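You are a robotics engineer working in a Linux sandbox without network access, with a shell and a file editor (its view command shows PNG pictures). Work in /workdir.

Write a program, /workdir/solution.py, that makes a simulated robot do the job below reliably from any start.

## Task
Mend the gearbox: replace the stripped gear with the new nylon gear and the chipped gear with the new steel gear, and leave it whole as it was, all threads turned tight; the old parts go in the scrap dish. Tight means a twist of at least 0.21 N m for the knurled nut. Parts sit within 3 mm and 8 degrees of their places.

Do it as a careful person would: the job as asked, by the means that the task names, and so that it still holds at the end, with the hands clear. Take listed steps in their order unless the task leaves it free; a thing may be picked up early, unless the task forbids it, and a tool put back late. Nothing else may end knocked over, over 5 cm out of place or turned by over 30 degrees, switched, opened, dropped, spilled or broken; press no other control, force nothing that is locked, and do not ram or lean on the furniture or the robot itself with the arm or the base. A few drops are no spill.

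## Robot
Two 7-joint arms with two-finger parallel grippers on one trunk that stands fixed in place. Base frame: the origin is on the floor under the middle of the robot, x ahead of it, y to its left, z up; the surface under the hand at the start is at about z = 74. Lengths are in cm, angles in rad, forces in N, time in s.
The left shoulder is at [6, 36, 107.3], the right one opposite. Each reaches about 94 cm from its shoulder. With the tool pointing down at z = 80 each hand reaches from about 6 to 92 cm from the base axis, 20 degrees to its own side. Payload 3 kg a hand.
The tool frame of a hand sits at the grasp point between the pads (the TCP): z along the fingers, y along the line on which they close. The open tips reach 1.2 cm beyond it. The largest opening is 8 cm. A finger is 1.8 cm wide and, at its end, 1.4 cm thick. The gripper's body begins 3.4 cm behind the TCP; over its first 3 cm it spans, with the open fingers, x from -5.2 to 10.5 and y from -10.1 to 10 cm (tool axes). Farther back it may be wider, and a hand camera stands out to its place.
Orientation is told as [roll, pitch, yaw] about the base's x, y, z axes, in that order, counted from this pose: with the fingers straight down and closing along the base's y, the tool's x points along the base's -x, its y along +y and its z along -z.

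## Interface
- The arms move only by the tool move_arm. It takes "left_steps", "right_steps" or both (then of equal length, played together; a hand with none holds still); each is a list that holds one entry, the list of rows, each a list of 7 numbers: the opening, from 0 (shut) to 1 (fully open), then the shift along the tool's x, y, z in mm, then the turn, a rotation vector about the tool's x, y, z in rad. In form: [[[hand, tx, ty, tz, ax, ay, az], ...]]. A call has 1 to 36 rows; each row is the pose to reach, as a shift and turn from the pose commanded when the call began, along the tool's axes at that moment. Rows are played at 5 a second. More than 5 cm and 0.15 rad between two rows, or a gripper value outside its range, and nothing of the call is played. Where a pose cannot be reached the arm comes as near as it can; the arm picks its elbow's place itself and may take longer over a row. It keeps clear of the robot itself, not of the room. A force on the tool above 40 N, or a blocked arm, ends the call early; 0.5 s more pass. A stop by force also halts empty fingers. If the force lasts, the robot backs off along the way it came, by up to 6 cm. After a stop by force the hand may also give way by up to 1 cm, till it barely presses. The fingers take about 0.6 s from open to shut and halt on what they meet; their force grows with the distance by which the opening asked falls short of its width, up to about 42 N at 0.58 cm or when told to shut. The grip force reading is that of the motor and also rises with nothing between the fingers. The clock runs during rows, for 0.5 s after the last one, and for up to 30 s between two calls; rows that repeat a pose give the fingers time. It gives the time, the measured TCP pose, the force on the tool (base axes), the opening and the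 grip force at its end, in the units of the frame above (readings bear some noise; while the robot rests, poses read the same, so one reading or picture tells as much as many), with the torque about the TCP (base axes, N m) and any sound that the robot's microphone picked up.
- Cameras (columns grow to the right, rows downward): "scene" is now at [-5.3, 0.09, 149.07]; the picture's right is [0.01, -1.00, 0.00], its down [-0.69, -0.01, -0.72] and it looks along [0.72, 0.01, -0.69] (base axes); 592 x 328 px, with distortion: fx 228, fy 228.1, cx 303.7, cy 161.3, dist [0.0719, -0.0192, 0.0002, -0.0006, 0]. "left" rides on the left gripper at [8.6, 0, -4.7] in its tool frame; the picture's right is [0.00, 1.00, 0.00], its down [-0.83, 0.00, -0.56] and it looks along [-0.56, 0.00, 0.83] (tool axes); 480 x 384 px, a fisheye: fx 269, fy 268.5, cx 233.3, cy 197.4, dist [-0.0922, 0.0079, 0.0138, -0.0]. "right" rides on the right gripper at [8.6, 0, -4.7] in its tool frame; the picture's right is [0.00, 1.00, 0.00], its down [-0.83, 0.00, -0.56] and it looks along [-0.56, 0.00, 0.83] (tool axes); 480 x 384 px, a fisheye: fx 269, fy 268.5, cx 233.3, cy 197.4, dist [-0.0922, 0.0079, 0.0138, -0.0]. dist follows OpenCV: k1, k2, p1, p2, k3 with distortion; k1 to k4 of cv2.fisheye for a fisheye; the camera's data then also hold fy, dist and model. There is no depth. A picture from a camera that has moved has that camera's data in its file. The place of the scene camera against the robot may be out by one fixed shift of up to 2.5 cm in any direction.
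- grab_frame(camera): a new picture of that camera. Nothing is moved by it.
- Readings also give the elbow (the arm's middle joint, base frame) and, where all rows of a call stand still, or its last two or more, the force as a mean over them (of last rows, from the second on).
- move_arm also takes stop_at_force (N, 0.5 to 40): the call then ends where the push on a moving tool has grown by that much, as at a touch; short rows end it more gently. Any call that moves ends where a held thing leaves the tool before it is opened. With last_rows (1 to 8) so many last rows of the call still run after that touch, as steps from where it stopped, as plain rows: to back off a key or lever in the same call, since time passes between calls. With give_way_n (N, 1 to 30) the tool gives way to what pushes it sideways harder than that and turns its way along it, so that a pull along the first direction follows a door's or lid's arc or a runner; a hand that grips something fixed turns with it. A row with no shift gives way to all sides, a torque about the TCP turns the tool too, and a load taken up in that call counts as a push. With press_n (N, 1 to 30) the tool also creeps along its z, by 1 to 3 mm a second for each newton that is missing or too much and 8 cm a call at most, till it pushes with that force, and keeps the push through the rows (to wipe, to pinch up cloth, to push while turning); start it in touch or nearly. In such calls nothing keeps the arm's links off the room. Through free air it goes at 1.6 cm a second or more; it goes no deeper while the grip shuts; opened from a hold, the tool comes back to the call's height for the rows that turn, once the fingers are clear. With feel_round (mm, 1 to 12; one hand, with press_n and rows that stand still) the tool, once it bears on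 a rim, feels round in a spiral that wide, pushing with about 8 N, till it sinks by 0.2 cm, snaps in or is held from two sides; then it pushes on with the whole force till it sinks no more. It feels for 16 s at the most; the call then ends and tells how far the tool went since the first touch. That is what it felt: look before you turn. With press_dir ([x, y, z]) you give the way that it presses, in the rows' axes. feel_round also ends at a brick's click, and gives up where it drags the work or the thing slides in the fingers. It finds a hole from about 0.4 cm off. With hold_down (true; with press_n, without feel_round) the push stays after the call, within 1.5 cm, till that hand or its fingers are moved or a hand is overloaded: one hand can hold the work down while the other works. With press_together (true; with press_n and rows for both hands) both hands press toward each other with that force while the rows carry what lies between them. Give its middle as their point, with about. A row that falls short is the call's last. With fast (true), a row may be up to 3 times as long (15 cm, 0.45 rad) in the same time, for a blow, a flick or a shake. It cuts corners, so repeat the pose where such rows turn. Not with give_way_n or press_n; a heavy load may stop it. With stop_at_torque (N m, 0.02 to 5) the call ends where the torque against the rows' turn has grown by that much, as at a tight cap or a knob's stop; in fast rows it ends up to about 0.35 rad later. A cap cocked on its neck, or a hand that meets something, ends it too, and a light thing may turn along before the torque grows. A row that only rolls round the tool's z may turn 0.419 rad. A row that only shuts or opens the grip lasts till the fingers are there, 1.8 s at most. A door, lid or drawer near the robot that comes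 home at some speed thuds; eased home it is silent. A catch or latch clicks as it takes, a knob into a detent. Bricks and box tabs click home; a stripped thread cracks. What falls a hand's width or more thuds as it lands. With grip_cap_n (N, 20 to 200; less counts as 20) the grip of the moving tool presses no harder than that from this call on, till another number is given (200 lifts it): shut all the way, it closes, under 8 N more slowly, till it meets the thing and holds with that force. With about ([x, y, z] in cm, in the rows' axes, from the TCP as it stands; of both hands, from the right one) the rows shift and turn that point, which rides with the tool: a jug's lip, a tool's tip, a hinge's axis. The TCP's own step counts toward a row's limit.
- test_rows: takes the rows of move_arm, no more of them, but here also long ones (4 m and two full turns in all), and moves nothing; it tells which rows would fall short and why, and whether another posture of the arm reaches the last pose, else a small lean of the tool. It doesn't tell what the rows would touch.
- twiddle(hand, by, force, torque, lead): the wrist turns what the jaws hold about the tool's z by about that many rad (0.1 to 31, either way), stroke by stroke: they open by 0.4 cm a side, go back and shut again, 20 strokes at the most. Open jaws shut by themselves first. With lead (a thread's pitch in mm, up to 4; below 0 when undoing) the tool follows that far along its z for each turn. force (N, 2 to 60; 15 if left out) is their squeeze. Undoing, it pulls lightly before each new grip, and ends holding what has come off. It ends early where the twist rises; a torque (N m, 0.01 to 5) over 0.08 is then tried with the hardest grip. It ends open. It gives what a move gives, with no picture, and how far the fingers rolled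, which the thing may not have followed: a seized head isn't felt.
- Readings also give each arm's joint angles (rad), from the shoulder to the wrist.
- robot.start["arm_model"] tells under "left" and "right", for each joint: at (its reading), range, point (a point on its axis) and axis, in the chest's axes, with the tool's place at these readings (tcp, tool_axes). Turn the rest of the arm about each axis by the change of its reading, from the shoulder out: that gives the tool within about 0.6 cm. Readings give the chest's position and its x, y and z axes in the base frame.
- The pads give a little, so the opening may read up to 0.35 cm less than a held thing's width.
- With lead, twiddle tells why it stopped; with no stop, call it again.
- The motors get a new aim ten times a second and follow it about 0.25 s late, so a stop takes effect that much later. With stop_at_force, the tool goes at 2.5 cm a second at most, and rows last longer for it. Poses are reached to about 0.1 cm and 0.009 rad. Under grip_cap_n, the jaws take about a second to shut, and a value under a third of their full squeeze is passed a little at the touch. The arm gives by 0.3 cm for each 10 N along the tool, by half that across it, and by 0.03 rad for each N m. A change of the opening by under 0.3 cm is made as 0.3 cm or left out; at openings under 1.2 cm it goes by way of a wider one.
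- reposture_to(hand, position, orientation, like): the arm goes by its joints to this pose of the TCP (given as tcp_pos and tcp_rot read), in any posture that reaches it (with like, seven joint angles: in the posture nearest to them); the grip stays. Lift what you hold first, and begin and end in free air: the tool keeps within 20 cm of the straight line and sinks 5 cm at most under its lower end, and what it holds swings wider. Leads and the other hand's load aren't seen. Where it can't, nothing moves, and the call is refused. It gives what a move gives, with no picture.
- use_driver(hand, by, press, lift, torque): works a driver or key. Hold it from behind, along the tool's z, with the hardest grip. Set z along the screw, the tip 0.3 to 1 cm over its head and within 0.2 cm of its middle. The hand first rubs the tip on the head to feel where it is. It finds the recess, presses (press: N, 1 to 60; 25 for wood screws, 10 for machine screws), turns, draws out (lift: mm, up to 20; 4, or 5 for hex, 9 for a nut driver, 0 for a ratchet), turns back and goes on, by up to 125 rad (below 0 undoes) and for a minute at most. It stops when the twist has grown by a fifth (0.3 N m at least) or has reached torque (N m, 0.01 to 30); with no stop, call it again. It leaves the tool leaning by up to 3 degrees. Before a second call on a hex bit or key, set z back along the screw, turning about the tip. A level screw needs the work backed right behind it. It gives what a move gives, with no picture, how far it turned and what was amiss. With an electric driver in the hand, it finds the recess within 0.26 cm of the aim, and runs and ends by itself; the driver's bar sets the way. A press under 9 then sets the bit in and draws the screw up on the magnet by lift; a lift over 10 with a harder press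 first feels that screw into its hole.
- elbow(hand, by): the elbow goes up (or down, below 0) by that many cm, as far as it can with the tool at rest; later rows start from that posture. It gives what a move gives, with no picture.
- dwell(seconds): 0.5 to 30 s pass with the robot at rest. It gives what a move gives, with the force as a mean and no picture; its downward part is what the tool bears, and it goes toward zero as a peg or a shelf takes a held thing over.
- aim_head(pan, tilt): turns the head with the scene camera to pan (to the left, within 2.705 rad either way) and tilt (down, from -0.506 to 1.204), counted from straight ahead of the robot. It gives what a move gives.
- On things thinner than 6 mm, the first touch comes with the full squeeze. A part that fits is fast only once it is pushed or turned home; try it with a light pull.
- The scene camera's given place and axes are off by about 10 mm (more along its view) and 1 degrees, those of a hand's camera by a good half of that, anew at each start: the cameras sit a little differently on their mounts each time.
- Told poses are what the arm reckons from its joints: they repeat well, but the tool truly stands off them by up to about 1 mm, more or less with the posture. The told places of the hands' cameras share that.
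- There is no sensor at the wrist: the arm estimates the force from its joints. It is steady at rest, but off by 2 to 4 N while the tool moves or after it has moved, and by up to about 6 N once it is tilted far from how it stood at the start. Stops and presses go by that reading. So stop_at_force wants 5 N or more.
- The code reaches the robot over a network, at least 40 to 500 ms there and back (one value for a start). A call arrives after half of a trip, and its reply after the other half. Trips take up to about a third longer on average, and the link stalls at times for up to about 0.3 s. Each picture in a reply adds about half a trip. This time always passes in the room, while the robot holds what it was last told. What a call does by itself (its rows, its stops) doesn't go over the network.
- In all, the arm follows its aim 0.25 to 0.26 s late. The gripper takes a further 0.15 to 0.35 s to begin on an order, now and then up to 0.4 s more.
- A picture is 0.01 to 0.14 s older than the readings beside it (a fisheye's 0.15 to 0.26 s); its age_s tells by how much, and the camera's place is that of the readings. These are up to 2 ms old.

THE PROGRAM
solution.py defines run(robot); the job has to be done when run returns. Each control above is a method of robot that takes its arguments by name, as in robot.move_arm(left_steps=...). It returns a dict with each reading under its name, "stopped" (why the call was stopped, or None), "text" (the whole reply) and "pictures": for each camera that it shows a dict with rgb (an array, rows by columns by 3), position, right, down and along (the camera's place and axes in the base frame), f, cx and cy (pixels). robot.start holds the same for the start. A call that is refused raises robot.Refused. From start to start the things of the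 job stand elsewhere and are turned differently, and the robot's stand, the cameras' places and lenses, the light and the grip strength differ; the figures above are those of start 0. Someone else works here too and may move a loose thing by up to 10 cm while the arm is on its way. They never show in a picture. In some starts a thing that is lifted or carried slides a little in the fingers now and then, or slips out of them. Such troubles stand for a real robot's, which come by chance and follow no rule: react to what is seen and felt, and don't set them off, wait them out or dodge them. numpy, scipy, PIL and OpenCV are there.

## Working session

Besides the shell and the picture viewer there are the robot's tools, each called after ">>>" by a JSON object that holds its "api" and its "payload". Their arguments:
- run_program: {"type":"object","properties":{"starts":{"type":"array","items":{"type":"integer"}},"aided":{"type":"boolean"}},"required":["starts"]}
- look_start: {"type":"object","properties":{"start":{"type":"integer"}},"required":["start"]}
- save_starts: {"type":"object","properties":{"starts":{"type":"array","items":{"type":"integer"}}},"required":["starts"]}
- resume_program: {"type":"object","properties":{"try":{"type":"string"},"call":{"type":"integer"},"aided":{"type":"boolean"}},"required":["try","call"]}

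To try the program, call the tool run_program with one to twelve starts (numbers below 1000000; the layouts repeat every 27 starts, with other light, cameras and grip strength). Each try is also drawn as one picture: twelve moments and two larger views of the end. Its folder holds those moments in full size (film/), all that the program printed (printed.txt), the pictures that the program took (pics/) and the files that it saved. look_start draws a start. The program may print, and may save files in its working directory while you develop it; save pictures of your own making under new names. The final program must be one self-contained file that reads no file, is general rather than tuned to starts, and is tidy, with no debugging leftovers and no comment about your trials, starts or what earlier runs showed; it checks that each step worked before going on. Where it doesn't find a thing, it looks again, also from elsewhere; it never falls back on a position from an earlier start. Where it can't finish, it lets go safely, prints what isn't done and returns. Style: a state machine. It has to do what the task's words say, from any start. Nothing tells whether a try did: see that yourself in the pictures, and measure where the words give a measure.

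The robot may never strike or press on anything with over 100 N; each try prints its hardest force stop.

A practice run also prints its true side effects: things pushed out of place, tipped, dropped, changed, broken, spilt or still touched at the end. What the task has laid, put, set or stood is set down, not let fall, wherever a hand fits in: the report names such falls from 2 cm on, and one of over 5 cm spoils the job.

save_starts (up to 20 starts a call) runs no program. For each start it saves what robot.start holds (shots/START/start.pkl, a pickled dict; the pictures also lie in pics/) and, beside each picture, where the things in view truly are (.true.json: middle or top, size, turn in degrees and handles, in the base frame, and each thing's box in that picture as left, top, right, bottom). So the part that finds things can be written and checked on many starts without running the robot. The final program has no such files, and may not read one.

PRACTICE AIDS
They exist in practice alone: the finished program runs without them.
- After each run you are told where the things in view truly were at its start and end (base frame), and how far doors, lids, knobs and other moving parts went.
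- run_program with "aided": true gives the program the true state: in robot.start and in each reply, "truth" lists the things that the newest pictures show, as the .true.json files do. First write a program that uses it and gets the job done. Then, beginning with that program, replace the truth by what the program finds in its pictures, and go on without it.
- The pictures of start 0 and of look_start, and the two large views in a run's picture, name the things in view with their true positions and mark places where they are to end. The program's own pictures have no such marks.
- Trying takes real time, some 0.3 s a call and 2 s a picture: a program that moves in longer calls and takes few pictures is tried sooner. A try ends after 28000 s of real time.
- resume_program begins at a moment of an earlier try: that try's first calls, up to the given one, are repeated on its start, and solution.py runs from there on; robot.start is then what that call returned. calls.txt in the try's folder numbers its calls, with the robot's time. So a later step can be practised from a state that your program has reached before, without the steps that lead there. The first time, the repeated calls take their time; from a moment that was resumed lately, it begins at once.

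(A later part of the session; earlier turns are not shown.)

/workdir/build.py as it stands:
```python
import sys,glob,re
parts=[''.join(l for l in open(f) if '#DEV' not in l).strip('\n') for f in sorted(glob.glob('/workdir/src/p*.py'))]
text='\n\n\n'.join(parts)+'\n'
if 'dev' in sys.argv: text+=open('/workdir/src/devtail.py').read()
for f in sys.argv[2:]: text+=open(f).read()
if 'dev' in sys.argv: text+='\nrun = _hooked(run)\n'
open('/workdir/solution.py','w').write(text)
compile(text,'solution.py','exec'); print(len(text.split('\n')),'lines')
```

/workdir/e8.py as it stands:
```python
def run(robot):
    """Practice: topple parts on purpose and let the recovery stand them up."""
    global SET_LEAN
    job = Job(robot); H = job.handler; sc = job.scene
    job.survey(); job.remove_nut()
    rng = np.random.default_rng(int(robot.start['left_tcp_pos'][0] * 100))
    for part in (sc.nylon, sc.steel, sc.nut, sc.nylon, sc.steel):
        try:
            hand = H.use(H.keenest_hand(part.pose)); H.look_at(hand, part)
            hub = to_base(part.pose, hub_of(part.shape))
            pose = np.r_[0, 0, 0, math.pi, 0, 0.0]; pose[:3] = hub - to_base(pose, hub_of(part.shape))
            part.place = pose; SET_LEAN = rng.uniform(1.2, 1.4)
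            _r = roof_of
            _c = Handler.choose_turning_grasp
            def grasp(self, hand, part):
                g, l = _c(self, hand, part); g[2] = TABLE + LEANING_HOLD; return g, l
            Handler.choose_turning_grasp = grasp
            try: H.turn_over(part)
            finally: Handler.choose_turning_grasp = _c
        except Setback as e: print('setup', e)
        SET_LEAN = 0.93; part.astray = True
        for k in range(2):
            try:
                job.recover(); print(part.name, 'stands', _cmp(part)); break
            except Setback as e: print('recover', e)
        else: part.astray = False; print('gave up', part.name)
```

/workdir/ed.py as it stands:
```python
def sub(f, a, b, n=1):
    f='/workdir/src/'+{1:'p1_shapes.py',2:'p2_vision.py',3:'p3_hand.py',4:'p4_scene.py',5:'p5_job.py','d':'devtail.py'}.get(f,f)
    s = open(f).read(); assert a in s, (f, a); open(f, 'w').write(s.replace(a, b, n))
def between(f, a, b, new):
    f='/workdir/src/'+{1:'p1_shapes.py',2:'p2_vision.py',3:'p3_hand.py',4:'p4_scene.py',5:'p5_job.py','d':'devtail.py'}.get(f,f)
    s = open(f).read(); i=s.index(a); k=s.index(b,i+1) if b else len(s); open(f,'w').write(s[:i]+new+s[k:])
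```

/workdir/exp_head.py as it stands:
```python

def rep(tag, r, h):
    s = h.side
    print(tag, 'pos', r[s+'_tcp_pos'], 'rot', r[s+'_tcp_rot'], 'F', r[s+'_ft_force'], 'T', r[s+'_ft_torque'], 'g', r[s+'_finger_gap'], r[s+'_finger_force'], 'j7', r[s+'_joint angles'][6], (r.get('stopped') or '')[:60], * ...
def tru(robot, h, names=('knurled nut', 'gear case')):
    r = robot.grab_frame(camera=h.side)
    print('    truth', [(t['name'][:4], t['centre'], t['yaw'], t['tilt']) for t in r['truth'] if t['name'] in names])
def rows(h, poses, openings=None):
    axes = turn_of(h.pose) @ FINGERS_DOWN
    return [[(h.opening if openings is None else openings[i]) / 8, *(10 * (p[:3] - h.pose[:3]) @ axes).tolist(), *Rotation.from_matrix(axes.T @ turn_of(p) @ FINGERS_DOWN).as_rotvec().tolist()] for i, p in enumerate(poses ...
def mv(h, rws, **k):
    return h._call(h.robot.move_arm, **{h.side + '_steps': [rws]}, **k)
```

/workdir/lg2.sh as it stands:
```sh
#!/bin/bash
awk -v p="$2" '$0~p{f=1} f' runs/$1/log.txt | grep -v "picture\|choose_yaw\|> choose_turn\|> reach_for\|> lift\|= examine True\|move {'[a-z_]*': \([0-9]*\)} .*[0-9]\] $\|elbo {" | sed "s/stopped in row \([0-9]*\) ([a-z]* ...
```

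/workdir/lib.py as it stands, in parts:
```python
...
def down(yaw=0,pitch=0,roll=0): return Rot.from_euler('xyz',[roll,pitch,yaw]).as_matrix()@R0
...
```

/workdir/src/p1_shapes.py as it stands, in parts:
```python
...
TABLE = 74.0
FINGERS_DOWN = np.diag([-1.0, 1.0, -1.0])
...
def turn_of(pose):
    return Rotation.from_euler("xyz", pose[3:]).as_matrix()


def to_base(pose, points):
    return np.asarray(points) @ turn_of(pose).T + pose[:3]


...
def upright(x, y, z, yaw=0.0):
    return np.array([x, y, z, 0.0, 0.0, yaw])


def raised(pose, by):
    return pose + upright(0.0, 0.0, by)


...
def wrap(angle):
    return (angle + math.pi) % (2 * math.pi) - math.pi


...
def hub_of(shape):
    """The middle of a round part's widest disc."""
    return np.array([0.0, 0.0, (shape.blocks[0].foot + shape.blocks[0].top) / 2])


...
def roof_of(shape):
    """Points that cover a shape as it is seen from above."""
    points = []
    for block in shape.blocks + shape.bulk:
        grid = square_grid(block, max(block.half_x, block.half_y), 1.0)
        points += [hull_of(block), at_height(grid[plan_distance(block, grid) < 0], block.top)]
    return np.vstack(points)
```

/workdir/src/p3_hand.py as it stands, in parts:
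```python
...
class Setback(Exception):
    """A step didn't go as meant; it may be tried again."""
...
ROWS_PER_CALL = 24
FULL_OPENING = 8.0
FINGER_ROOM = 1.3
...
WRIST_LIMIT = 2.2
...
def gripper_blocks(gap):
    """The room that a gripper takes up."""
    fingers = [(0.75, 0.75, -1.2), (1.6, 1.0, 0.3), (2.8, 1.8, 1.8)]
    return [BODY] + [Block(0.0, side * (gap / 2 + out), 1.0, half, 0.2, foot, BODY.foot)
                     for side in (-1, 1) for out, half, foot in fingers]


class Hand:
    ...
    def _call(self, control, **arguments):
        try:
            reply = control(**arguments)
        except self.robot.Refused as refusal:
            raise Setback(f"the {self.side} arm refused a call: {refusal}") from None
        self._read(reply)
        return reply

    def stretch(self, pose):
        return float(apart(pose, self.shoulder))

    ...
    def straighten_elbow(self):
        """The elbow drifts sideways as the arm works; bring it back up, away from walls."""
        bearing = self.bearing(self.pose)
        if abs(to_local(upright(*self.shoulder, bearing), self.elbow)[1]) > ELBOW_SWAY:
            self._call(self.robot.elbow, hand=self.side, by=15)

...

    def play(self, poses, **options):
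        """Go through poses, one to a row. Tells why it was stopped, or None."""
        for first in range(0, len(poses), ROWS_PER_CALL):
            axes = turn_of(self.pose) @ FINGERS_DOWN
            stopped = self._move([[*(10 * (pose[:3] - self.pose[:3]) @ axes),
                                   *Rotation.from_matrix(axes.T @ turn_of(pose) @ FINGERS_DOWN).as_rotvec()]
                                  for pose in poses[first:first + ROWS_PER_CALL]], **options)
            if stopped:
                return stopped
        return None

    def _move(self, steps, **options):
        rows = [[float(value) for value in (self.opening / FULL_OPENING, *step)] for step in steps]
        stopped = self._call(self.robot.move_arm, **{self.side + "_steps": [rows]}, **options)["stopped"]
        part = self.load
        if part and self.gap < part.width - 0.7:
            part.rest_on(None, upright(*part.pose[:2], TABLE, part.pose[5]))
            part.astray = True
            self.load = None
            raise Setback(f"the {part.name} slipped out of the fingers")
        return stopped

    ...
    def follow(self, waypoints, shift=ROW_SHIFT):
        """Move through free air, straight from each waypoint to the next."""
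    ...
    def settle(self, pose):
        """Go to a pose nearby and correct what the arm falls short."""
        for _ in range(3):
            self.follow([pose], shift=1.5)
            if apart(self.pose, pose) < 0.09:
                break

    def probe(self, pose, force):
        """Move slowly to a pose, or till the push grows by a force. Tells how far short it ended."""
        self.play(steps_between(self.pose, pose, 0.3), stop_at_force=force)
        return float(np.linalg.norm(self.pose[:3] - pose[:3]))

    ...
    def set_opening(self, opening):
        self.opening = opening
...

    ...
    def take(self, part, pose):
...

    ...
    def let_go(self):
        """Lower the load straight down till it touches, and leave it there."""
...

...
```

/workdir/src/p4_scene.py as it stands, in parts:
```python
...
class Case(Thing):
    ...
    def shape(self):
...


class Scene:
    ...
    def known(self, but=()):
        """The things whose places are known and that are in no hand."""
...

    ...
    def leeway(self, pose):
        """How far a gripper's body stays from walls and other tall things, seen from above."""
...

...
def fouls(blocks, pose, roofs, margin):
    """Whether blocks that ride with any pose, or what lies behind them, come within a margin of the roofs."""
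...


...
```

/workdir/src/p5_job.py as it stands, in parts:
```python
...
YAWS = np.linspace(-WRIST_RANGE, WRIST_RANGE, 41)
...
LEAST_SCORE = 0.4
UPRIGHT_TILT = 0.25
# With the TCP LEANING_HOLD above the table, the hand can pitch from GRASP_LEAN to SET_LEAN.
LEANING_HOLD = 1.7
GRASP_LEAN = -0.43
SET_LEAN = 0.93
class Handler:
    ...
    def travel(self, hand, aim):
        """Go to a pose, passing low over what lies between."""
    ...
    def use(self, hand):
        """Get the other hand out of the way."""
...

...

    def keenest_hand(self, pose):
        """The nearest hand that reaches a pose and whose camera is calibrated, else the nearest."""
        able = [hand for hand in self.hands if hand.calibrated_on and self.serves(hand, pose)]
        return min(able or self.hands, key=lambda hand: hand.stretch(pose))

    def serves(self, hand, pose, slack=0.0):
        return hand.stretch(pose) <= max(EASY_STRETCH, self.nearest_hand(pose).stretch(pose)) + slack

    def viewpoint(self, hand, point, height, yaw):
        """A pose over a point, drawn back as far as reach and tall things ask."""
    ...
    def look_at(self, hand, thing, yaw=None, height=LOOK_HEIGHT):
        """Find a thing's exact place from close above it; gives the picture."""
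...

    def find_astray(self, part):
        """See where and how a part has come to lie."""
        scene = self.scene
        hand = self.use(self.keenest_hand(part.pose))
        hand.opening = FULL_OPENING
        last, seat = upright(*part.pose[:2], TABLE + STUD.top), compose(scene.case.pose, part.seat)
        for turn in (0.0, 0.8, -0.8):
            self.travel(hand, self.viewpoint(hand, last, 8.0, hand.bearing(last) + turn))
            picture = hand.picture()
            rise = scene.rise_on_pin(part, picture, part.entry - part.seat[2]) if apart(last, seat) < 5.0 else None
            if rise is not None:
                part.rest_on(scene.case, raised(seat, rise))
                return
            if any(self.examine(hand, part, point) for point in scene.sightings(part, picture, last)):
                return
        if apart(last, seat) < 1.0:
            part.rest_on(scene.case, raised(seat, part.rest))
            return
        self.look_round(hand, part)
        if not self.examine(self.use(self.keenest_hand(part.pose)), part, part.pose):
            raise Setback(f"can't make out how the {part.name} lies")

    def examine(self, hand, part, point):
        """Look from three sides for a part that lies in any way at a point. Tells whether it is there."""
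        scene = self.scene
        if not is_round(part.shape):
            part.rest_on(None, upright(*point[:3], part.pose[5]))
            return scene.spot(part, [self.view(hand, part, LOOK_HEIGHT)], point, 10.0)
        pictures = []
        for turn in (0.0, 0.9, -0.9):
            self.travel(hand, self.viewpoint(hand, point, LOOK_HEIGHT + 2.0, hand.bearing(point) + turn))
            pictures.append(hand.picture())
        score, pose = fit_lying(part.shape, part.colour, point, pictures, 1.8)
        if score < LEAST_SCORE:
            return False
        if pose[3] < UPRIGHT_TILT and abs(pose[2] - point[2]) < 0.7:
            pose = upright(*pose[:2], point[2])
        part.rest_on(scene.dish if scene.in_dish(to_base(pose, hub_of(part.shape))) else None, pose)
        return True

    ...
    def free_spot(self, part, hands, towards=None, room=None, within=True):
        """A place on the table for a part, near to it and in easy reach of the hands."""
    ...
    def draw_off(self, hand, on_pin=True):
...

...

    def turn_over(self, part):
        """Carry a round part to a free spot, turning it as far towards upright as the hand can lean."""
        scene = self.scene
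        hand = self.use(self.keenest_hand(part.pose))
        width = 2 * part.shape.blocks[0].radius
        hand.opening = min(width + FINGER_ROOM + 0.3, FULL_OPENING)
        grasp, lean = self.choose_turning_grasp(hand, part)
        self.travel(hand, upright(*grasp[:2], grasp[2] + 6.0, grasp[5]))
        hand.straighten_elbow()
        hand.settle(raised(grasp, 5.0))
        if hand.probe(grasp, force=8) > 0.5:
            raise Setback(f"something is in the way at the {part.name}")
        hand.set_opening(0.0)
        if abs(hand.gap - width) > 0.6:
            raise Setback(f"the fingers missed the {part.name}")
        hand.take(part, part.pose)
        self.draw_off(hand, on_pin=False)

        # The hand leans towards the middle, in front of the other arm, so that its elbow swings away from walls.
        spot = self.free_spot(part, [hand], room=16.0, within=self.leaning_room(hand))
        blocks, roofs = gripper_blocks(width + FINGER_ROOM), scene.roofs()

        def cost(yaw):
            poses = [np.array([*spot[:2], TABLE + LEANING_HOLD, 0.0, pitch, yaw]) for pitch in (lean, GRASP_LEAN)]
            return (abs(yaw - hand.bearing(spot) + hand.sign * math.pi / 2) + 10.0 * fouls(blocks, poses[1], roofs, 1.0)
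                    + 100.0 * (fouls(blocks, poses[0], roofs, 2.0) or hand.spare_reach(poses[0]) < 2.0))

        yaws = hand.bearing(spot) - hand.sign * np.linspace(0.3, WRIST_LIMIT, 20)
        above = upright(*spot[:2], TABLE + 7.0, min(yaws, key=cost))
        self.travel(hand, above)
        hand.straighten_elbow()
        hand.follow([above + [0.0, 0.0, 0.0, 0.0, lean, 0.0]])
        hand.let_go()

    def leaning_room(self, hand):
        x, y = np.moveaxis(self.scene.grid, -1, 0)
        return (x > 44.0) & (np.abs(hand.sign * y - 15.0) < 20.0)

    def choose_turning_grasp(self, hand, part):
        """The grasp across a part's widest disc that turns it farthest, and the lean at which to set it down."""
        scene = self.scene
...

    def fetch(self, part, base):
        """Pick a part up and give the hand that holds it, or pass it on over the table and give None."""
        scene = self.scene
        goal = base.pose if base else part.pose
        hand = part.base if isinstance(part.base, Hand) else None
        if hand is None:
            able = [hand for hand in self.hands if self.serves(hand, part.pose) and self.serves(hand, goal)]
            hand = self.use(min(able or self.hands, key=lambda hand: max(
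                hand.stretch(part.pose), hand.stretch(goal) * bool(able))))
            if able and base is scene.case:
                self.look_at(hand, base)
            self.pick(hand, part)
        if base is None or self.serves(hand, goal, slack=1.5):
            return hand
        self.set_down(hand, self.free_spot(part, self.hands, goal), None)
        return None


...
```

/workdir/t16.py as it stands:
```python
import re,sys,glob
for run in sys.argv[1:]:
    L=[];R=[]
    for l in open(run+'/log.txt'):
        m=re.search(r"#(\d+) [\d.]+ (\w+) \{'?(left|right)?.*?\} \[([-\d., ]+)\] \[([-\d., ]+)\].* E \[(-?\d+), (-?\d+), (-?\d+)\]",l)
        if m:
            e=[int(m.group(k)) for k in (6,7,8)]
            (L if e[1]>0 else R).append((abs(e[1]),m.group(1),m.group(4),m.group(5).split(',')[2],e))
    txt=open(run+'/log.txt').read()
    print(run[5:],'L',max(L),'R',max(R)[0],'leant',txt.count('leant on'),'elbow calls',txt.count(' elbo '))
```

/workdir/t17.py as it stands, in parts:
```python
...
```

```bash
cd /workdir && python3 - <<'E'
from ed import *
between(5, "    def keenest_hand", "    def serves", "")
sub(5, '''    def find_astray(self, part):
        """See where and how a part has come to lie."""
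        scene = self.scene
        hand = self.use(self.keenest_hand(part.pose))
''', '''    def keen_hand(self, part):
        """A hand that reaches a part, with its camera calibrated."""
        able = [hand for hand in self.hands if self.serves(hand, part.pose)]
        hand = self.use(min(able, key=lambda hand: (not hand.calibrated_on, hand.stretch(part.pose))))
        if not hand.calibrated_on:
            standing = [thing for thing in self.scene.known(but=[part]) if thing.base is None]
            self.look_at(hand, min(standing, key=lambda thing: hand.stretch(thing.pose)))
        return hand

    def find_astray(self, part):
        """See where and how a part has come to lie."""
        scene = self.scene
        hand = self.keen_hand(part)
''')
sub(5, "self.examine(self.use(self.keenest_hand(part.pose)), part, part.pose)", "self.examine(self.keen_hand(part), part, part.pose)")
sub(5, "        if score < LEAST_SCORE:\n            return False", "        if score < LEAST_LYING_SCORE:\n            return False")
sub(5, "UPRIGHT_TILT = 0.25", "LEAST_LYING_SCORE = 0.25\nUPRIGHT_TILT = 0.25")
between(5, "    def turn_over", "    def fetch", '''    def turn_over(self, part):
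        """Carry a round part to a free spot, turning it as far towards upright as the hand can lean."""
        hand = self.keen_hand(part)
        width = 2 * part.shape.blocks[0].radius
        hand.opening = min(width + FINGER_ROOM + 0.3, FULL_OPENING)
        grasp, lean = self.choose_turning_grasp(hand, part)
        self.lean_over(hand, grasp)
        if hand.probe(grasp, force=8) > 0.5:
            raise Setback(f"something is in the way at the {part.name}")
        hand.set_opening(0.0)
        if abs(hand.gap - width) > 0.6:
            raise Setback(f"the fingers missed the {part.name}")
        hand.take(part, part.pose)
        self.draw_off(hand, on_pin=False)
        above = self.lean_over(hand, self.choose_turning_spot(hand, lean))
        hand.let_go()
        hand.follow([above, upright(*above[:3], above[5])])

    def lean_over(self, hand, pose):
        """Go above a leaning pose and lean there; gives the pose reached."""
        above = raised(pose, LEANING_HEIGHT)
        self.travel(hand, upright(*above[:3], above[5]))
        hand.straighten_elbow()
        hand.settle(above)
        return above

    def can_lean(self, hand, pose):
        above = raised(pose, LEANING_HEIGHT)
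        return hand.reaches([upright(*above[:3], above[5]), above, pose])

    def choose_turning_grasp(self, hand, part):
        """The grasp across a part's widest disc that turns it farthest, and the lean at which to set it down."""
        scene = self.scene
        tilt, heading = part.pose[3], part.pose[5]
        hub = to_base(part.pose, hub_of(part.shape))
        hub[2] = max(hub[2], to_base(part.pose, roof_of(part.shape))[:, 2].min() + LEANING_HOLD)
        blocks, roofs = gripper_blocks(hand.opening), scene.roofs(but=[part])
        bearing = hand.bearing(hub)
        if math.sin(tilt) < UPRIGHT_TILT:
            ways = [(yaw, tilt) for yaw in bearing + YAWS[::2]]
        else:
            ways = [(bearing + wrap(heading + side * math.pi / 2 - bearing), tilt * (side > 0)) for side in (1, -1)]
        options = [(np.array([*hub, 0.0, pitch, yaw]), min(pitch + turn, SET_LEAN))
                   for yaw, turn in ways for pitch in (GRASP_LEAN, 0.0) if abs(yaw - bearing) < WRIST_LIMIT]

        def cost(option):
            grasp, lean = option
            return (grasp[4] - lean + 0.1 * abs(grasp[5] - bearing) + 0.01 * abs(grasp[4])
                    + sum(weight * fouls(blocks, grasp, roofs, margin) for margin, weight in ((0, 100), (0.7, 3)))
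                    + 0.5 * max(0.0, 3.0 - scene.leeway(grasp)))

        for option in sorted(options, key=cost):
            if self.can_lean(hand, option[0]):
                return option
        raise Setback(f"can't get a grip on the {part.name} as it lies")

    def choose_turning_spot(self, hand, lean):
        """Where to set the load down leaning: on the hand's own side, with the elbow swung away from walls."""
        x, y = np.moveaxis(self.scene.grid, -1, 0)
        spot = self.free_spot(hand.load, [hand], room=16.0, within=(x > 45.0) & (abs(hand.sign * y - 16.0) < 16.0))
        blocks, roofs = gripper_blocks(hand.gap + FINGER_ROOM), self.scene.roofs()
        bearing = hand.bearing(spot)

        def cost(pose):
            regrasp = np.r_[pose[:4], GRASP_LEAN, pose[5]]
            return (abs(abs(pose[5] - bearing) - 1.2) + 100.0 * fouls(blocks, pose, roofs, 2.0)
                    + 10.0 * fouls(blocks, regrasp, roofs, 1.0))

        poses = [np.array([*spot[:2], TABLE + LEANING_HOLD, 0.0, lean, bearing - hand.sign * turn])
                 for turn in np.linspace(0.0, WRIST_LIMIT, 12)]
        return next((pose for pose in sorted(poses, key=cost) if self.can_lean(hand, pose)),
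                    upright(*poses[0][:3], bearing))

''')
sub(5, "SET_LEAN = 0.93", "SET_LEAN = 0.93\nLEANING_HEIGHT = 6.5")
between(3, "    def play(self", "    def _move", '''    def _step_to(self, pose):
        """The shift (mm) and turn to a pose, along and about the tool's axes."""
        axes = turn_of(self.pose) @ FINGERS_DOWN
        turn = Rotation.from_matrix(axes.T @ turn_of(pose) @ FINGERS_DOWN)
        return [*(10 * (pose[:3] - self.pose[:3]) @ axes), *turn.as_rotvec()]

    def _rows(self, steps):
        rows = [[float(value) for value in (self.opening / FULL_OPENING, *step)] for step in steps]
        return {self.side + "_steps": [rows]}

    def reaches(self, waypoints):
        """Whether the arm could go through the waypoints."""
        poses = [pose for start, end in zip([self.pose] + waypoints, waypoints)
                 for pose in np.linspace(start, end, 5)[1:]]
        try:
            return "every row is in reach" in self.robot.test_rows(**self._rows(map(self._step_to, poses)))["text"]
        except self.robot.Refused:
            return False

    def play(self, poses, **options):
        """Go through poses, one to a row. Tells why it was stopped, or None."""
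        for first in range(0, len(poses), ROWS_PER_CALL):
            stopped = self._move(map(self._step_to, poses[first:first + ROWS_PER_CALL]), **options)
            if stopped:
                return stopped
        return None

''')
sub(3, '''        rows = [[float(value) for value in (self.opening / FULL_OPENING, *step)] for step in steps]
        stopped = self._call(self.robot.move_arm, **{self.side + "_steps": [rows]}, **options)["stopped"]''', '''        stopped = self._call(self.robot.move_arm, **self._rows(steps), **options)["stopped"]''')
E
sed -i 's/H.use(H.keenest_hand(part.pose))/H.keen_hand(part)/; s/for part in (sc.nylon, sc.steel, sc.nut, sc.nylon, sc.steel)/for part in (sc.nylon, sc.steel, sc.nut, sc.nut)/' e8.py; python3 build.py dev exp_head.py e8.py
```

```text
1732 lines
```

>>> {"api": "run_program", "payload": {"starts": [20,24], "aided": true}}

```text
start 20: the program ran to its end; ended at 645 s after 300 calls; force stops 0; side effects: none; picture: runs/033_start20/film.png
truly, at the start (base frame, cm): gear case middle [68.5, 25.1, 79.6], turned -99.0 degrees; nylon gear middle [46.9, 27.6, 75.9], turned -87.0 degrees; steel gear middle [66.0, 44.7, 75.4], turned -104.0 degrees; gearbox cover middle [67.1, 19.5, 81.2], turned -99.0 degrees; knurled nut middle [66.5, 17.7, 84.7], turned -99.0 degrees; scrap top [63.0, -18.0, 74.4], turned -90.0 degrees; scrap dish middle [63.0, -18.0, 75.1], turned -90.0 degrees
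truly, at the end (base frame, cm): gear case middle [68.5, 25.1, 79.6], turned -100.0 degrees; nylon gear middle [46.9, 27.6, 75.9], turned -87.0 degrees; steel gear middle [56.6, -0.3, 75.4], turned 168.0 degrees; gearbox cover middle [67.1, 19.5, 81.2], turned -100.0 degrees; knurled nut middle [46.0, 12.0, 74.9], turned 103.0 degrees; scrap top [63.0, -18.0, 74.4], turned -90.0 degrees; scrap dish middle [63.0, -18.0, 75.1], turned -90.0 degrees
setup something is in the way at the nylon gear
nylon gear stands nylon gear on None [46.76 27.6  74.    0.    0.    0.  ] ERR [-0.14 -0.    0.  ] tilt 0.00
steel gear stands steel gear on None [56.53 -0.4  74.    0.    0.    0.  ] ERR [-0.07 -0.1   0.  ] tilt 0.00
knurled nut stands knurled nut on None [46.07 12.11 74.    0.    0.    0.  ] ERR [-0.03  0.01  0.  ] tilt 0.00
knurled nut stands knurled nut on None [45.93 12.06 74.    0.    0.    0.  ] ERR [-0.07  0.06  0.  ] tilt 0.00

start 24: the program ran to its end; ended at 807 s after 404 calls; force stops 0; side effects: none; picture: runs/033_start24/film.png
truly, at the start (base frame, cm): gear case middle [60.9, -12.8, 79.6], turned -38.0 degrees; nylon gear middle [49.6, 11.3, 75.9], turned -70.0 degrees; steel gear middle [56.5, 23.3, 75.4], turned -90.0 degrees; gearbox cover middle [65.2, -16.7, 81.2], turned -38.0 degrees; knurled nut middle [66.5, -18.1, 84.7], turned -38.0 degrees; scrap top [63.0, -33.0, 74.4], turned -90.0 degrees; scrap dish middle [63.0, -33.0, 75.1], turned -90.0 degrees; leaflet middle [86.1, 2.8, 87.3], turned -90.0 degrees
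truly, at the end (base frame, cm): gear case middle [60.9, -12.8, 79.6], turned -38.0 degrees; nylon gear middle [46.3, -1.8, 75.9], turned -171.0 degrees; steel gear middle [65.3, 7.7, 75.4], turned -67.0 degrees; gearbox cover middle [65.1, -16.8, 81.2], turned -38.0 degrees; knurled nut middle [46.0, -20.9, 74.9], turned 34.0 degrees; scrap top [63.0, -33.0, 74.4], turned -90.0 degrees; scrap dish middle [63.0, -33.0, 75.1], turned -90.0 degrees
nylon gear stands nylon gear on None [46.33 -1.85 74.    0.    0.    0.  ] ERR [ 0.03 -0.05  0.  ] tilt 0.00
recover the steel gear won't stand
steel gear stands steel gear on None [65.31  7.74 74.    0.    0.    0.  ] ERR [0.01 0.04 0.  ] tilt 0.00
knurled nut stands knurled nut on None [ 48.57 -22.61  74.     0.     0.     0.  ] ERR [ 0.07 -0.01  0.  ] tilt 0.00
knurled nut stands knurled nut on None [ 46.07 -20.93  74.     0.     0.     0.  ] ERR [ 0.07 -0.03  0.  ] tilt 0.00
```

```bash
cd /workdir && python3 t17.py runs/033*; python3 t16.py runs/033*; grep -h -B3 SETBACK runs/033*/log.txt | sed 's/ \+/ /g' | cut -c1-330; grep "choose_turning_grasp (\|stop_at_force': 6" runs/033_start24/log.txt | sed 's/ \+/ /g; s/array//; s/np.float64//' | cut -c1-150 | head -24
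```

```text
033_start20 nylon gear [46.8, 27.57] 15  0.54 [46.76 27.6 73.97 0.01 0. 1.48] [46.9, 27.6, 75.9] 0 True
033_start20 steel gear [58.31, 0.54] 20  0.59 [57.78 1.65 76.79 2.45 0. -0.39] [57.5, 0.8, 75.8] 138 True
033_start20 steel gear [59.09, 7.86] 24  0.61 [58.05 8.21 76.84 2.45 0. -0.06] [58.1, 7.3, 75.8] 138 True
033_start20 steel gear [56.43, -0.33] 28  0.57 [56.53 -0.4 73.95 0.02 0. -2.45] [56.6, -0.3, 75.4] 0 True
033_start20 knurled nut [47.75, 13.64] 33  0.68 [47.58 14.42 74.54 0.75 0. -0.03] [47.6, 13.8, 75.2] 42 True
033_start20 knurled nut [45.87, 12.14] 37  0.83 [46.07 12.11 73.92 0.02 0. -0.99] [46.1, 12.1, 74.9] 0 True
033_start20 knurled nut [47.29, 13.66] 42  0.71 [47.58 14.33 74.46 0.74 0. -0.5 ] [47.3, 13.8, 75.2] 42 True
033_start20 knurled nut [45.97, 11.87] 46  0.82 [45.93 12.06 73.95 0.03 0. -0.11] [46.0, 12.0, 74.9] 0 True
033_start24 nylon gear [46.44, 0.48] 15  0.56 [46.75 -0.78 76.79 2.07 0. -2.39] [45.6, 0.5, 75.8] 118 True
033_start24 nylon gear [46.44, -1.83] 19  0.54 [46.33 -1.85 74.02 0. 0. 1.96] [46.3, -1.8, 75.9] 0 True
033_start24 steel gear [65.73, 3.99] 30  0.58 [65.1 4.8 76.8 3.14 0. -1.75] [65.1, 4.8, 75.4] 180 True
033_start24 steel gear [66.07, 11.62] 34  0.58 [65.23 11.66 76.74 3.13 0. 2.98] None None True
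033_start24 steel gear [66.22, 14.5] 38  0.58 [65.07 14.62 76.79 2.44 0. 0.22] [65.3, 13.7, 75.8] 138 True
033_start24 steel gear [63.06, 9.6] 42  0.57 [62.62 9.69 76.74 3.12 0. -2.84] [62.7, 9.7, 75.4] 180 True
033_start24 steel gear [68.05, 12.69] 46  0.45 [67.48 12.87 76.8 2.42 0. -1.08] [66.7, 12.5, 75.8] 138 True
033_start24 steel gear [65.24, 7.77] 50  0.55 [65.31 7.74 73.9 0. 0. -1.14] [65.3, 7.7, 75.4] 0 True
033_start24 knurled nut [48.63, -22.59] 55  0.8 [ 48.57 -22.61 74. 0.02 0. -1.11] [48.5, -22.6, 74.9] 0 True
033_start24 knurled nut [47.69, -22.89] 60  0.51 [ 48.37 -22.58 74.5 0.73 0. -1.17] [47.8, -22.8, 75.2] 42 True
033_start24 knurled nut [46.08, -21.02] 64  0.8 [ 46.07 -20.93 74.03 0.02 0. -0.88] [46.0, -20.9, 74.9] 0 True
033_start20 L (43, '141', '65.89, 44.53, 75.67', ' -0.038', [32, 43, 126]) R 42 leant 0 elbow calls 4
033_start24 L (39, '4', '34.98, 31.0, 104.01', ' 0.0', [-11, 39, 135]) R 54 leant 2 elbow calls 8
 #124 264.9 move {'left_steps': 7} [46.81, 27.53, 82.18] [0.002, 0.002, -0.209] F [0.5, 1.1, -0.3] Tz 0.12 g 6.12 0.0 E [19, 34, 137] 
 #125 266.5 move {'left_steps': 5} [46.83, 27.6, 82.2] [-0.002, -0.431, -0.206] F [-0.4, -0.5, 0.9] Tz 0.09 g 6.12 0.0 E [22, 32, 136] 
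 #126 271.4 move {'left_steps': 22, 'stop_at_force': 8} [46.84, 27.6, 76.41] [-0.002, -0.431, -0.197] F [0.1, 0.4, 0.7] Tz 0.01 g 6.12 0.0 E [28, 31, 131] left hand out of reach, approached as far as the arm can: row 21 (row 21: joint 6 at its end (1 is at the shoulder); short by 0.4 cm and 0.0 rad)
 SETBACK something is in the way at the nylon gear
--
 #322 631.6 move {'left_steps': 3} [64.99, 8.08, 77.21] [0.0, 0.925, -1.641] F [2.5, -0.3, 0.5] Tz 0.43 g 7.96 0.1 E [31, 17, 114] hardest press of base, trunk or arm so far: 45 N
 #323 632.8 move {'left_steps': 3} [65.02, 8.03, 81.2] [-0.002, 0.925, -1.641] F [3.1, -1.5, 0.7] Tz 0.53 g 7.96 0.0 E [31, 17, 117] hardest press of base, trunk or arm so far: 45 N
 #324 635.4 move {'left_steps': 10} [65.01, 7.98, 82.16] [0.002, 0.005, -1.644] F [0.0, -1.7, 1.2] Tz 0.0 g 7.96 0.0 E [31, 30, 127] hardest press of base, trunk or arm so far: 45 N
 SETBACK the steel gear won't stand
 #116 243.7 move {'right_steps': 7, 'stop_at_force': 6} [48.01, -20.99, 75.27] [0.0, -0.002, 0.339] F [-0.2, 2.4, 1.2] Tz -0.06 g 2.92 35.0 E [26, -31
 = choose_turning_grasp (([49.65, 11.25, 74.7 , 0. , -0.43, 0.82]), 1.3478272240954756)
 #132 276.4 move {'right_steps': 24, 'stop_at_force': 6} [46.06, -1.02, 78.04] [0.012, 1.344, 2.131] F [4.2, -0.3, 0.6] Tz -0.19 g 4.66 34.6 E [22, -1
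 = choose_turning_grasp (([46.33, -0.33, 76.46, 0. , -0.43, -0.82]), 0.93)
 #154 325.4 move {'right_steps': 24, 'stop_at_force': 6} [46.09, -1.02, 75.97] [-0.004, 0.927, 1.915] F [2.2, 0.0, 0.8] Tz -0.08 g 4.62 35.0 E [23, -1
 = choose_turning_grasp (([56.38, 23.3 , 74.4 , 0. , -0.43, -0.25]), 1.2607188026164764)
 #193 397.0 move {'left_steps': 24, 'stop_at_force': 6} [65.43, 7.9, 80.77] [0.049, 1.25, -1.588] F [1.7, 0.9, 1.1] Tz 0.39 g 6.59 34.8 E [30, 13, 108
 = choose_turning_grasp (([65.1 , 4.8 , 76.4 , 0. , -0.43, -0.66]), 0.93)
 #217 442.4 move {'left_steps': 24, 'stop_at_force': 6} [65.05, 8.03, 77.39] [0.002, 0.93, -1.642] F [0.8, -2.5, 0.9] Tz 0.27 g 6.66 35.1 E [31, 17, 1
 = choose_turning_grasp (([65.23, 11.66, 76.34, 0. , -0.43, -0.39]), 0.93)
 #241 488.9 move {'left_steps': 24, 'stop_at_force': 6} [65.02, 8.1, 77.37] [0.004, 0.932, -1.641] F [2.2, -0.8, 0.4] Tz 0.38 g 6.62 35.3 E [30, 15, 1
 = choose_turning_grasp (([65.13, 14.37, 76.49, 0. , -0.43, 1.79]), 0.93)
 #274 539.1 move {'left_steps': 24, 'stop_at_force': 6} [65.03, 7.91, 77.06] [0.003, 0.0, -0.447] F [-0.2, -1.4, -1.2] Tz -0.05 g 6.62 34.9 E [29, 21,
 = choose_turning_grasp (([62.61, 9.69, 76.34, 0. , -0.43, -0.43]), 0.93)
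 #297 581.2 move {'left_steps': 24, 'stop_at_force': 6} [65.04, 8.05, 77.43] [0.003, 0.925, -1.639] F [2.7, 0.4, -0.3] Tz 0.5 g 6.66 35.1 E [30, 15, 1
 = choose_turning_grasp (([67.25, 12.75, 76.5 , 0. , -0.43, 0.49]), 0.93)
 #321 630.0 move {'left_steps': 24, 'stop_at_force': 6} [65.07, 8.09, 77.23] [0.0, 0.925, -1.641] F [1.4, -1.3, -1.0] Tz 0.38 g 6.66 35.0 E [31, 17, 1
 = choose_turning_grasp (([ 47.95, -20.94, 76.3 , 0. , -0.43, 0.34]), 1.2611758440865088)
 #346 684.2 move {'right_steps': 24, 'stop_at_force': 6} [46.02, -21.04, 77.53] [0.007, 1.256, 2.569] F [4.0, -1.5, -0.9] Tz 0.13 g 2.89 35.2 E [28, -
 = choose_turning_grasp (([ 48.54, -22.57, 76.3 , 0. , -0.43, 0.31]), 1.292949953314332)
 #371 738.1 move {'right_steps': 24, 'stop_at_force': 6} [46.06, -21.09, 77.73] [-0.002, 1.29, 2.562] F [4.3, -0.4, 1.4] Tz 0.06 g 2.89 34.9 E [27, -2
 = choose_turning_grasp (([ 47.6 , -22.9 , 75.67, 0. , 0. , 0.4 ]), (0.7307984419511134))
 #393 787.4 move {'right_steps': 24, 'stop_at_force': 6} [46.03, -20.94, 75.51] [-0.009, 0.729, 2.553] F [2.9, 1.6, -0.4] Tz -0.05 g 2.92 34.6 E [26, 
```

```bash
cd /workdir && grep -B4 -A3 "leant" runs/033_start24/log.txt | sed 's/ \+/ /g' | cut -c1-260; sed -n '/#217/,/#226/p' runs/033_start24/log.txt | sed 's/ \+/ /g' | cut -c1-200 | head -8
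```

```text
 test_rows every row is in reach
 #190 390.2 move {'left_steps': 15} [64.91, 8.01, 82.17] [0.003, 0.003, -1.639] F [0.4, -0.3, -2.4] Tz -0.23 g 6.59 34.7 E [33, 33, 126] 
 #191 391.5 elbo {'by': 15} [64.91, 7.94, 82.19] [0.005, 0.004, -1.649] F [-1.5, -1.5, -4.3] Tz -0.04 g 6.59 35.2 E [31, 28, 127] left hand out of reach, approached as far as the arm can: row 1
 #192 394.5 move {'left_steps': 12} [65.02, 7.98, 82.14] [-0.014, 1.256, -1.651] F [2.3, -1.7, -1.3] Tz 0.54 g 6.59 34.9 E [29, 13, 110] 
 #193 397.0 move {'left_steps': 24, 'stop_at_force': 6} [65.43, 7.9, 80.77] [0.049, 1.25, -1.588] F [1.7, 0.9, 1.1] Tz 0.39 g 6.59 34.8 E [30, 13, 108] the left wrist leant on something, up to 46 N|hardest press of base, trunk or arm so far: 45 N|stopped in ro
 #194 398.6 move {'left_steps': 3} [65.36, 7.87, 80.77] [0.049, 1.248, -1.588] F [2.0, -0.4, 3.9] Tz 0.45 g 7.88 0.1 E [30, 13, 108] the left wrist leant on something, up to 9 N|hardest press of base, trunk or arm so far: 45 N
 #195 399.8 move {'left_steps': 3} [65.42, 7.81, 84.77] [0.043, 1.251, -1.595] F [1.5, -1.4, 0.3] Tz 0.42 g 7.88 0.1 E [29, 13, 111] hardest press of base, trunk or arm so far: 45 N
 #196 403.0 move {'left_steps': 13} [65.04, 8.09, 82.25] [0.003, 0.003, -1.644] F [-0.3, -0.3, 0.6] Tz 0.05 g 7.88 0.0 E [31, 28, 127] hardest press of base, trunk or arm so far: 45 N
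 > find_astray steel gear
 #217 442.4 move {'left_steps': 24, 'stop_at_force': 6} [65.05, 8.03, 77.39] [0.002, 0.93, -1.642] F [0.8, -2.5, 0.9] Tz 0.27 g 6.66 35.1 E [31, 17, 114] hardest press of base, trunk or arm so far: 45
 #218 444.0 move {'left_steps': 3} [64.93, 8.03, 77.38] [0.002, 0.93, -1.642] F [0.9, -1.3, 1.2] Tz 0.32 g 7.96 0.0 E [31, 17, 115] hardest press of base, trunk or arm so far: 45 N
 #219 445.2 move {'left_steps': 3} [64.98, 8.02, 81.35] [0.002, 0.928, -1.642] F [3.3, 0.0, 2.6] Tz 0.45 g 7.96 0.0 E [31, 17, 117] hardest press of base, trunk or arm so far: 45 N
 #220 447.8 move {'left_steps': 10} [65.01, 8.01, 82.24] [-0.005, 0.002, -1.646] F [-1.1, -0.1, -0.4] Tz 0.1 g 7.96 0.0 E [32, 30, 127] hardest press of base, trunk or arm so far: 45 N
 > find_astray steel gear
 #221 451.2 move {'left_steps': 14} [65.0, 7.6, 93.06] [-0.002, -0.004, -0.445] F [0.0, -1.2, -0.4] Tz 0.14 g 7.96 0.1 E [27, 29, 132] hardest press of base, trunk or arm so far: 45 N
 #222 picture v033 left
 > examine left steel gear [66.07 11.62 74. 0. 0. 0. ]
```

View /workdir/runs/033_start24/film.png

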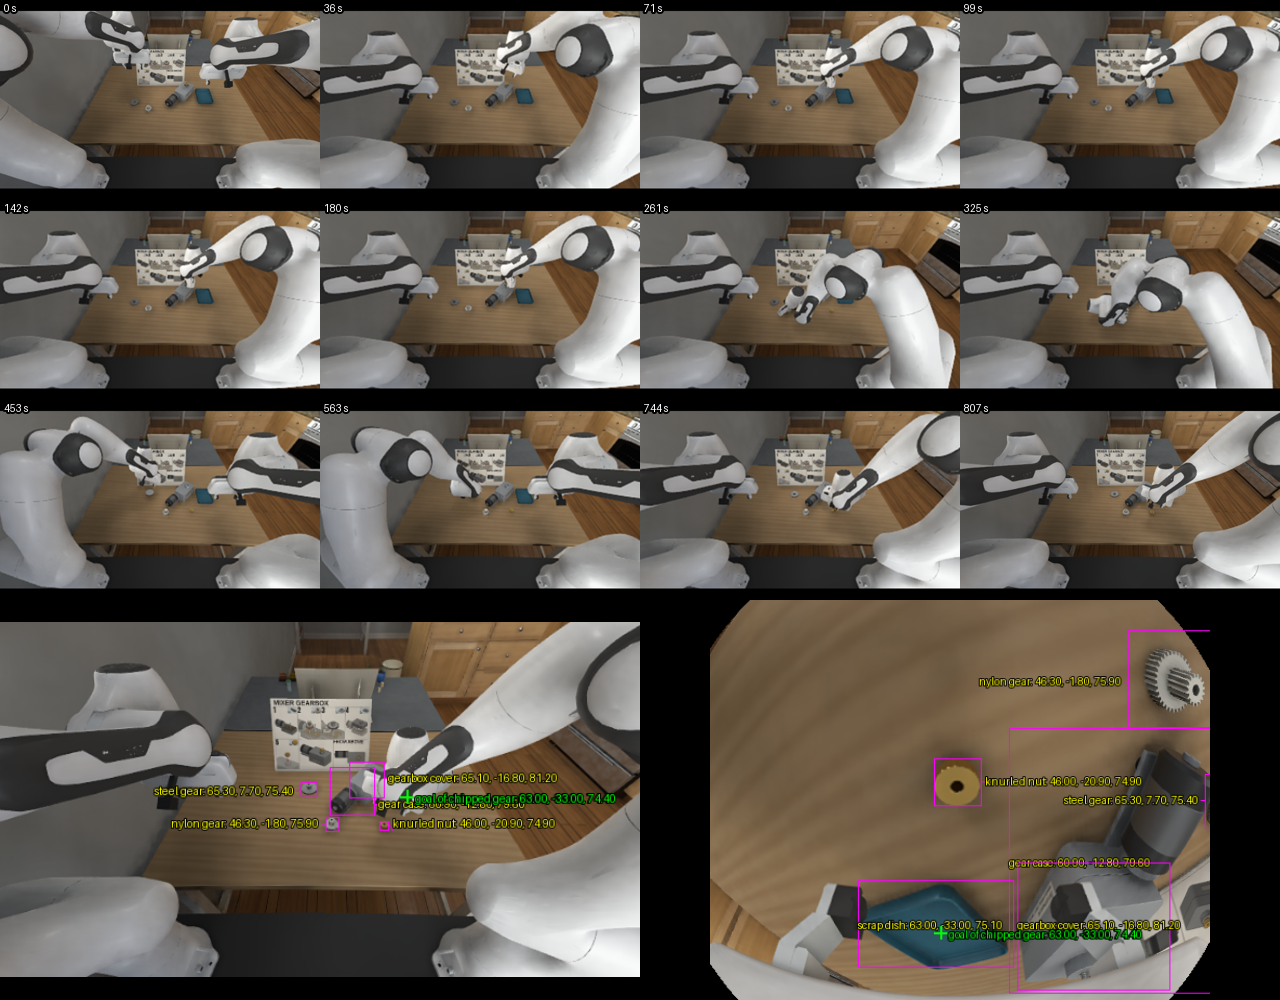

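```bash
cd /workdir && python3 - <<'E'
from ed import *
sub(5, "        for turn in (0.0, 0.9, -0.9):\n            self.travel(hand, self.viewpoint(hand, point, LOOK", "        for turn in (0.9, -0.9, 0.0):\n            self.travel(hand, self.viewpoint(hand, point, LOOK")
sub(5, "above, pose])", "above, raised(pose, -1.0)])")
sub(5, '''        bearing = hand.bearing(spot)

        def cost(pose):''', '''        bearing = hand.bearing(spot)
        self.travel(hand, upright(*spot[:2], TABLE + LEANING_HOLD + LEANING_HEIGHT, bearing - hand.sign * 0.8))

        def cost(pose):''')
sub(3, '"""Whether the arm could go through the waypoints."""', '"""Whether the arm could go through waypoints that lie within a half turn."""')
E
python3 build.py dev
```

```text
1694 lines
```

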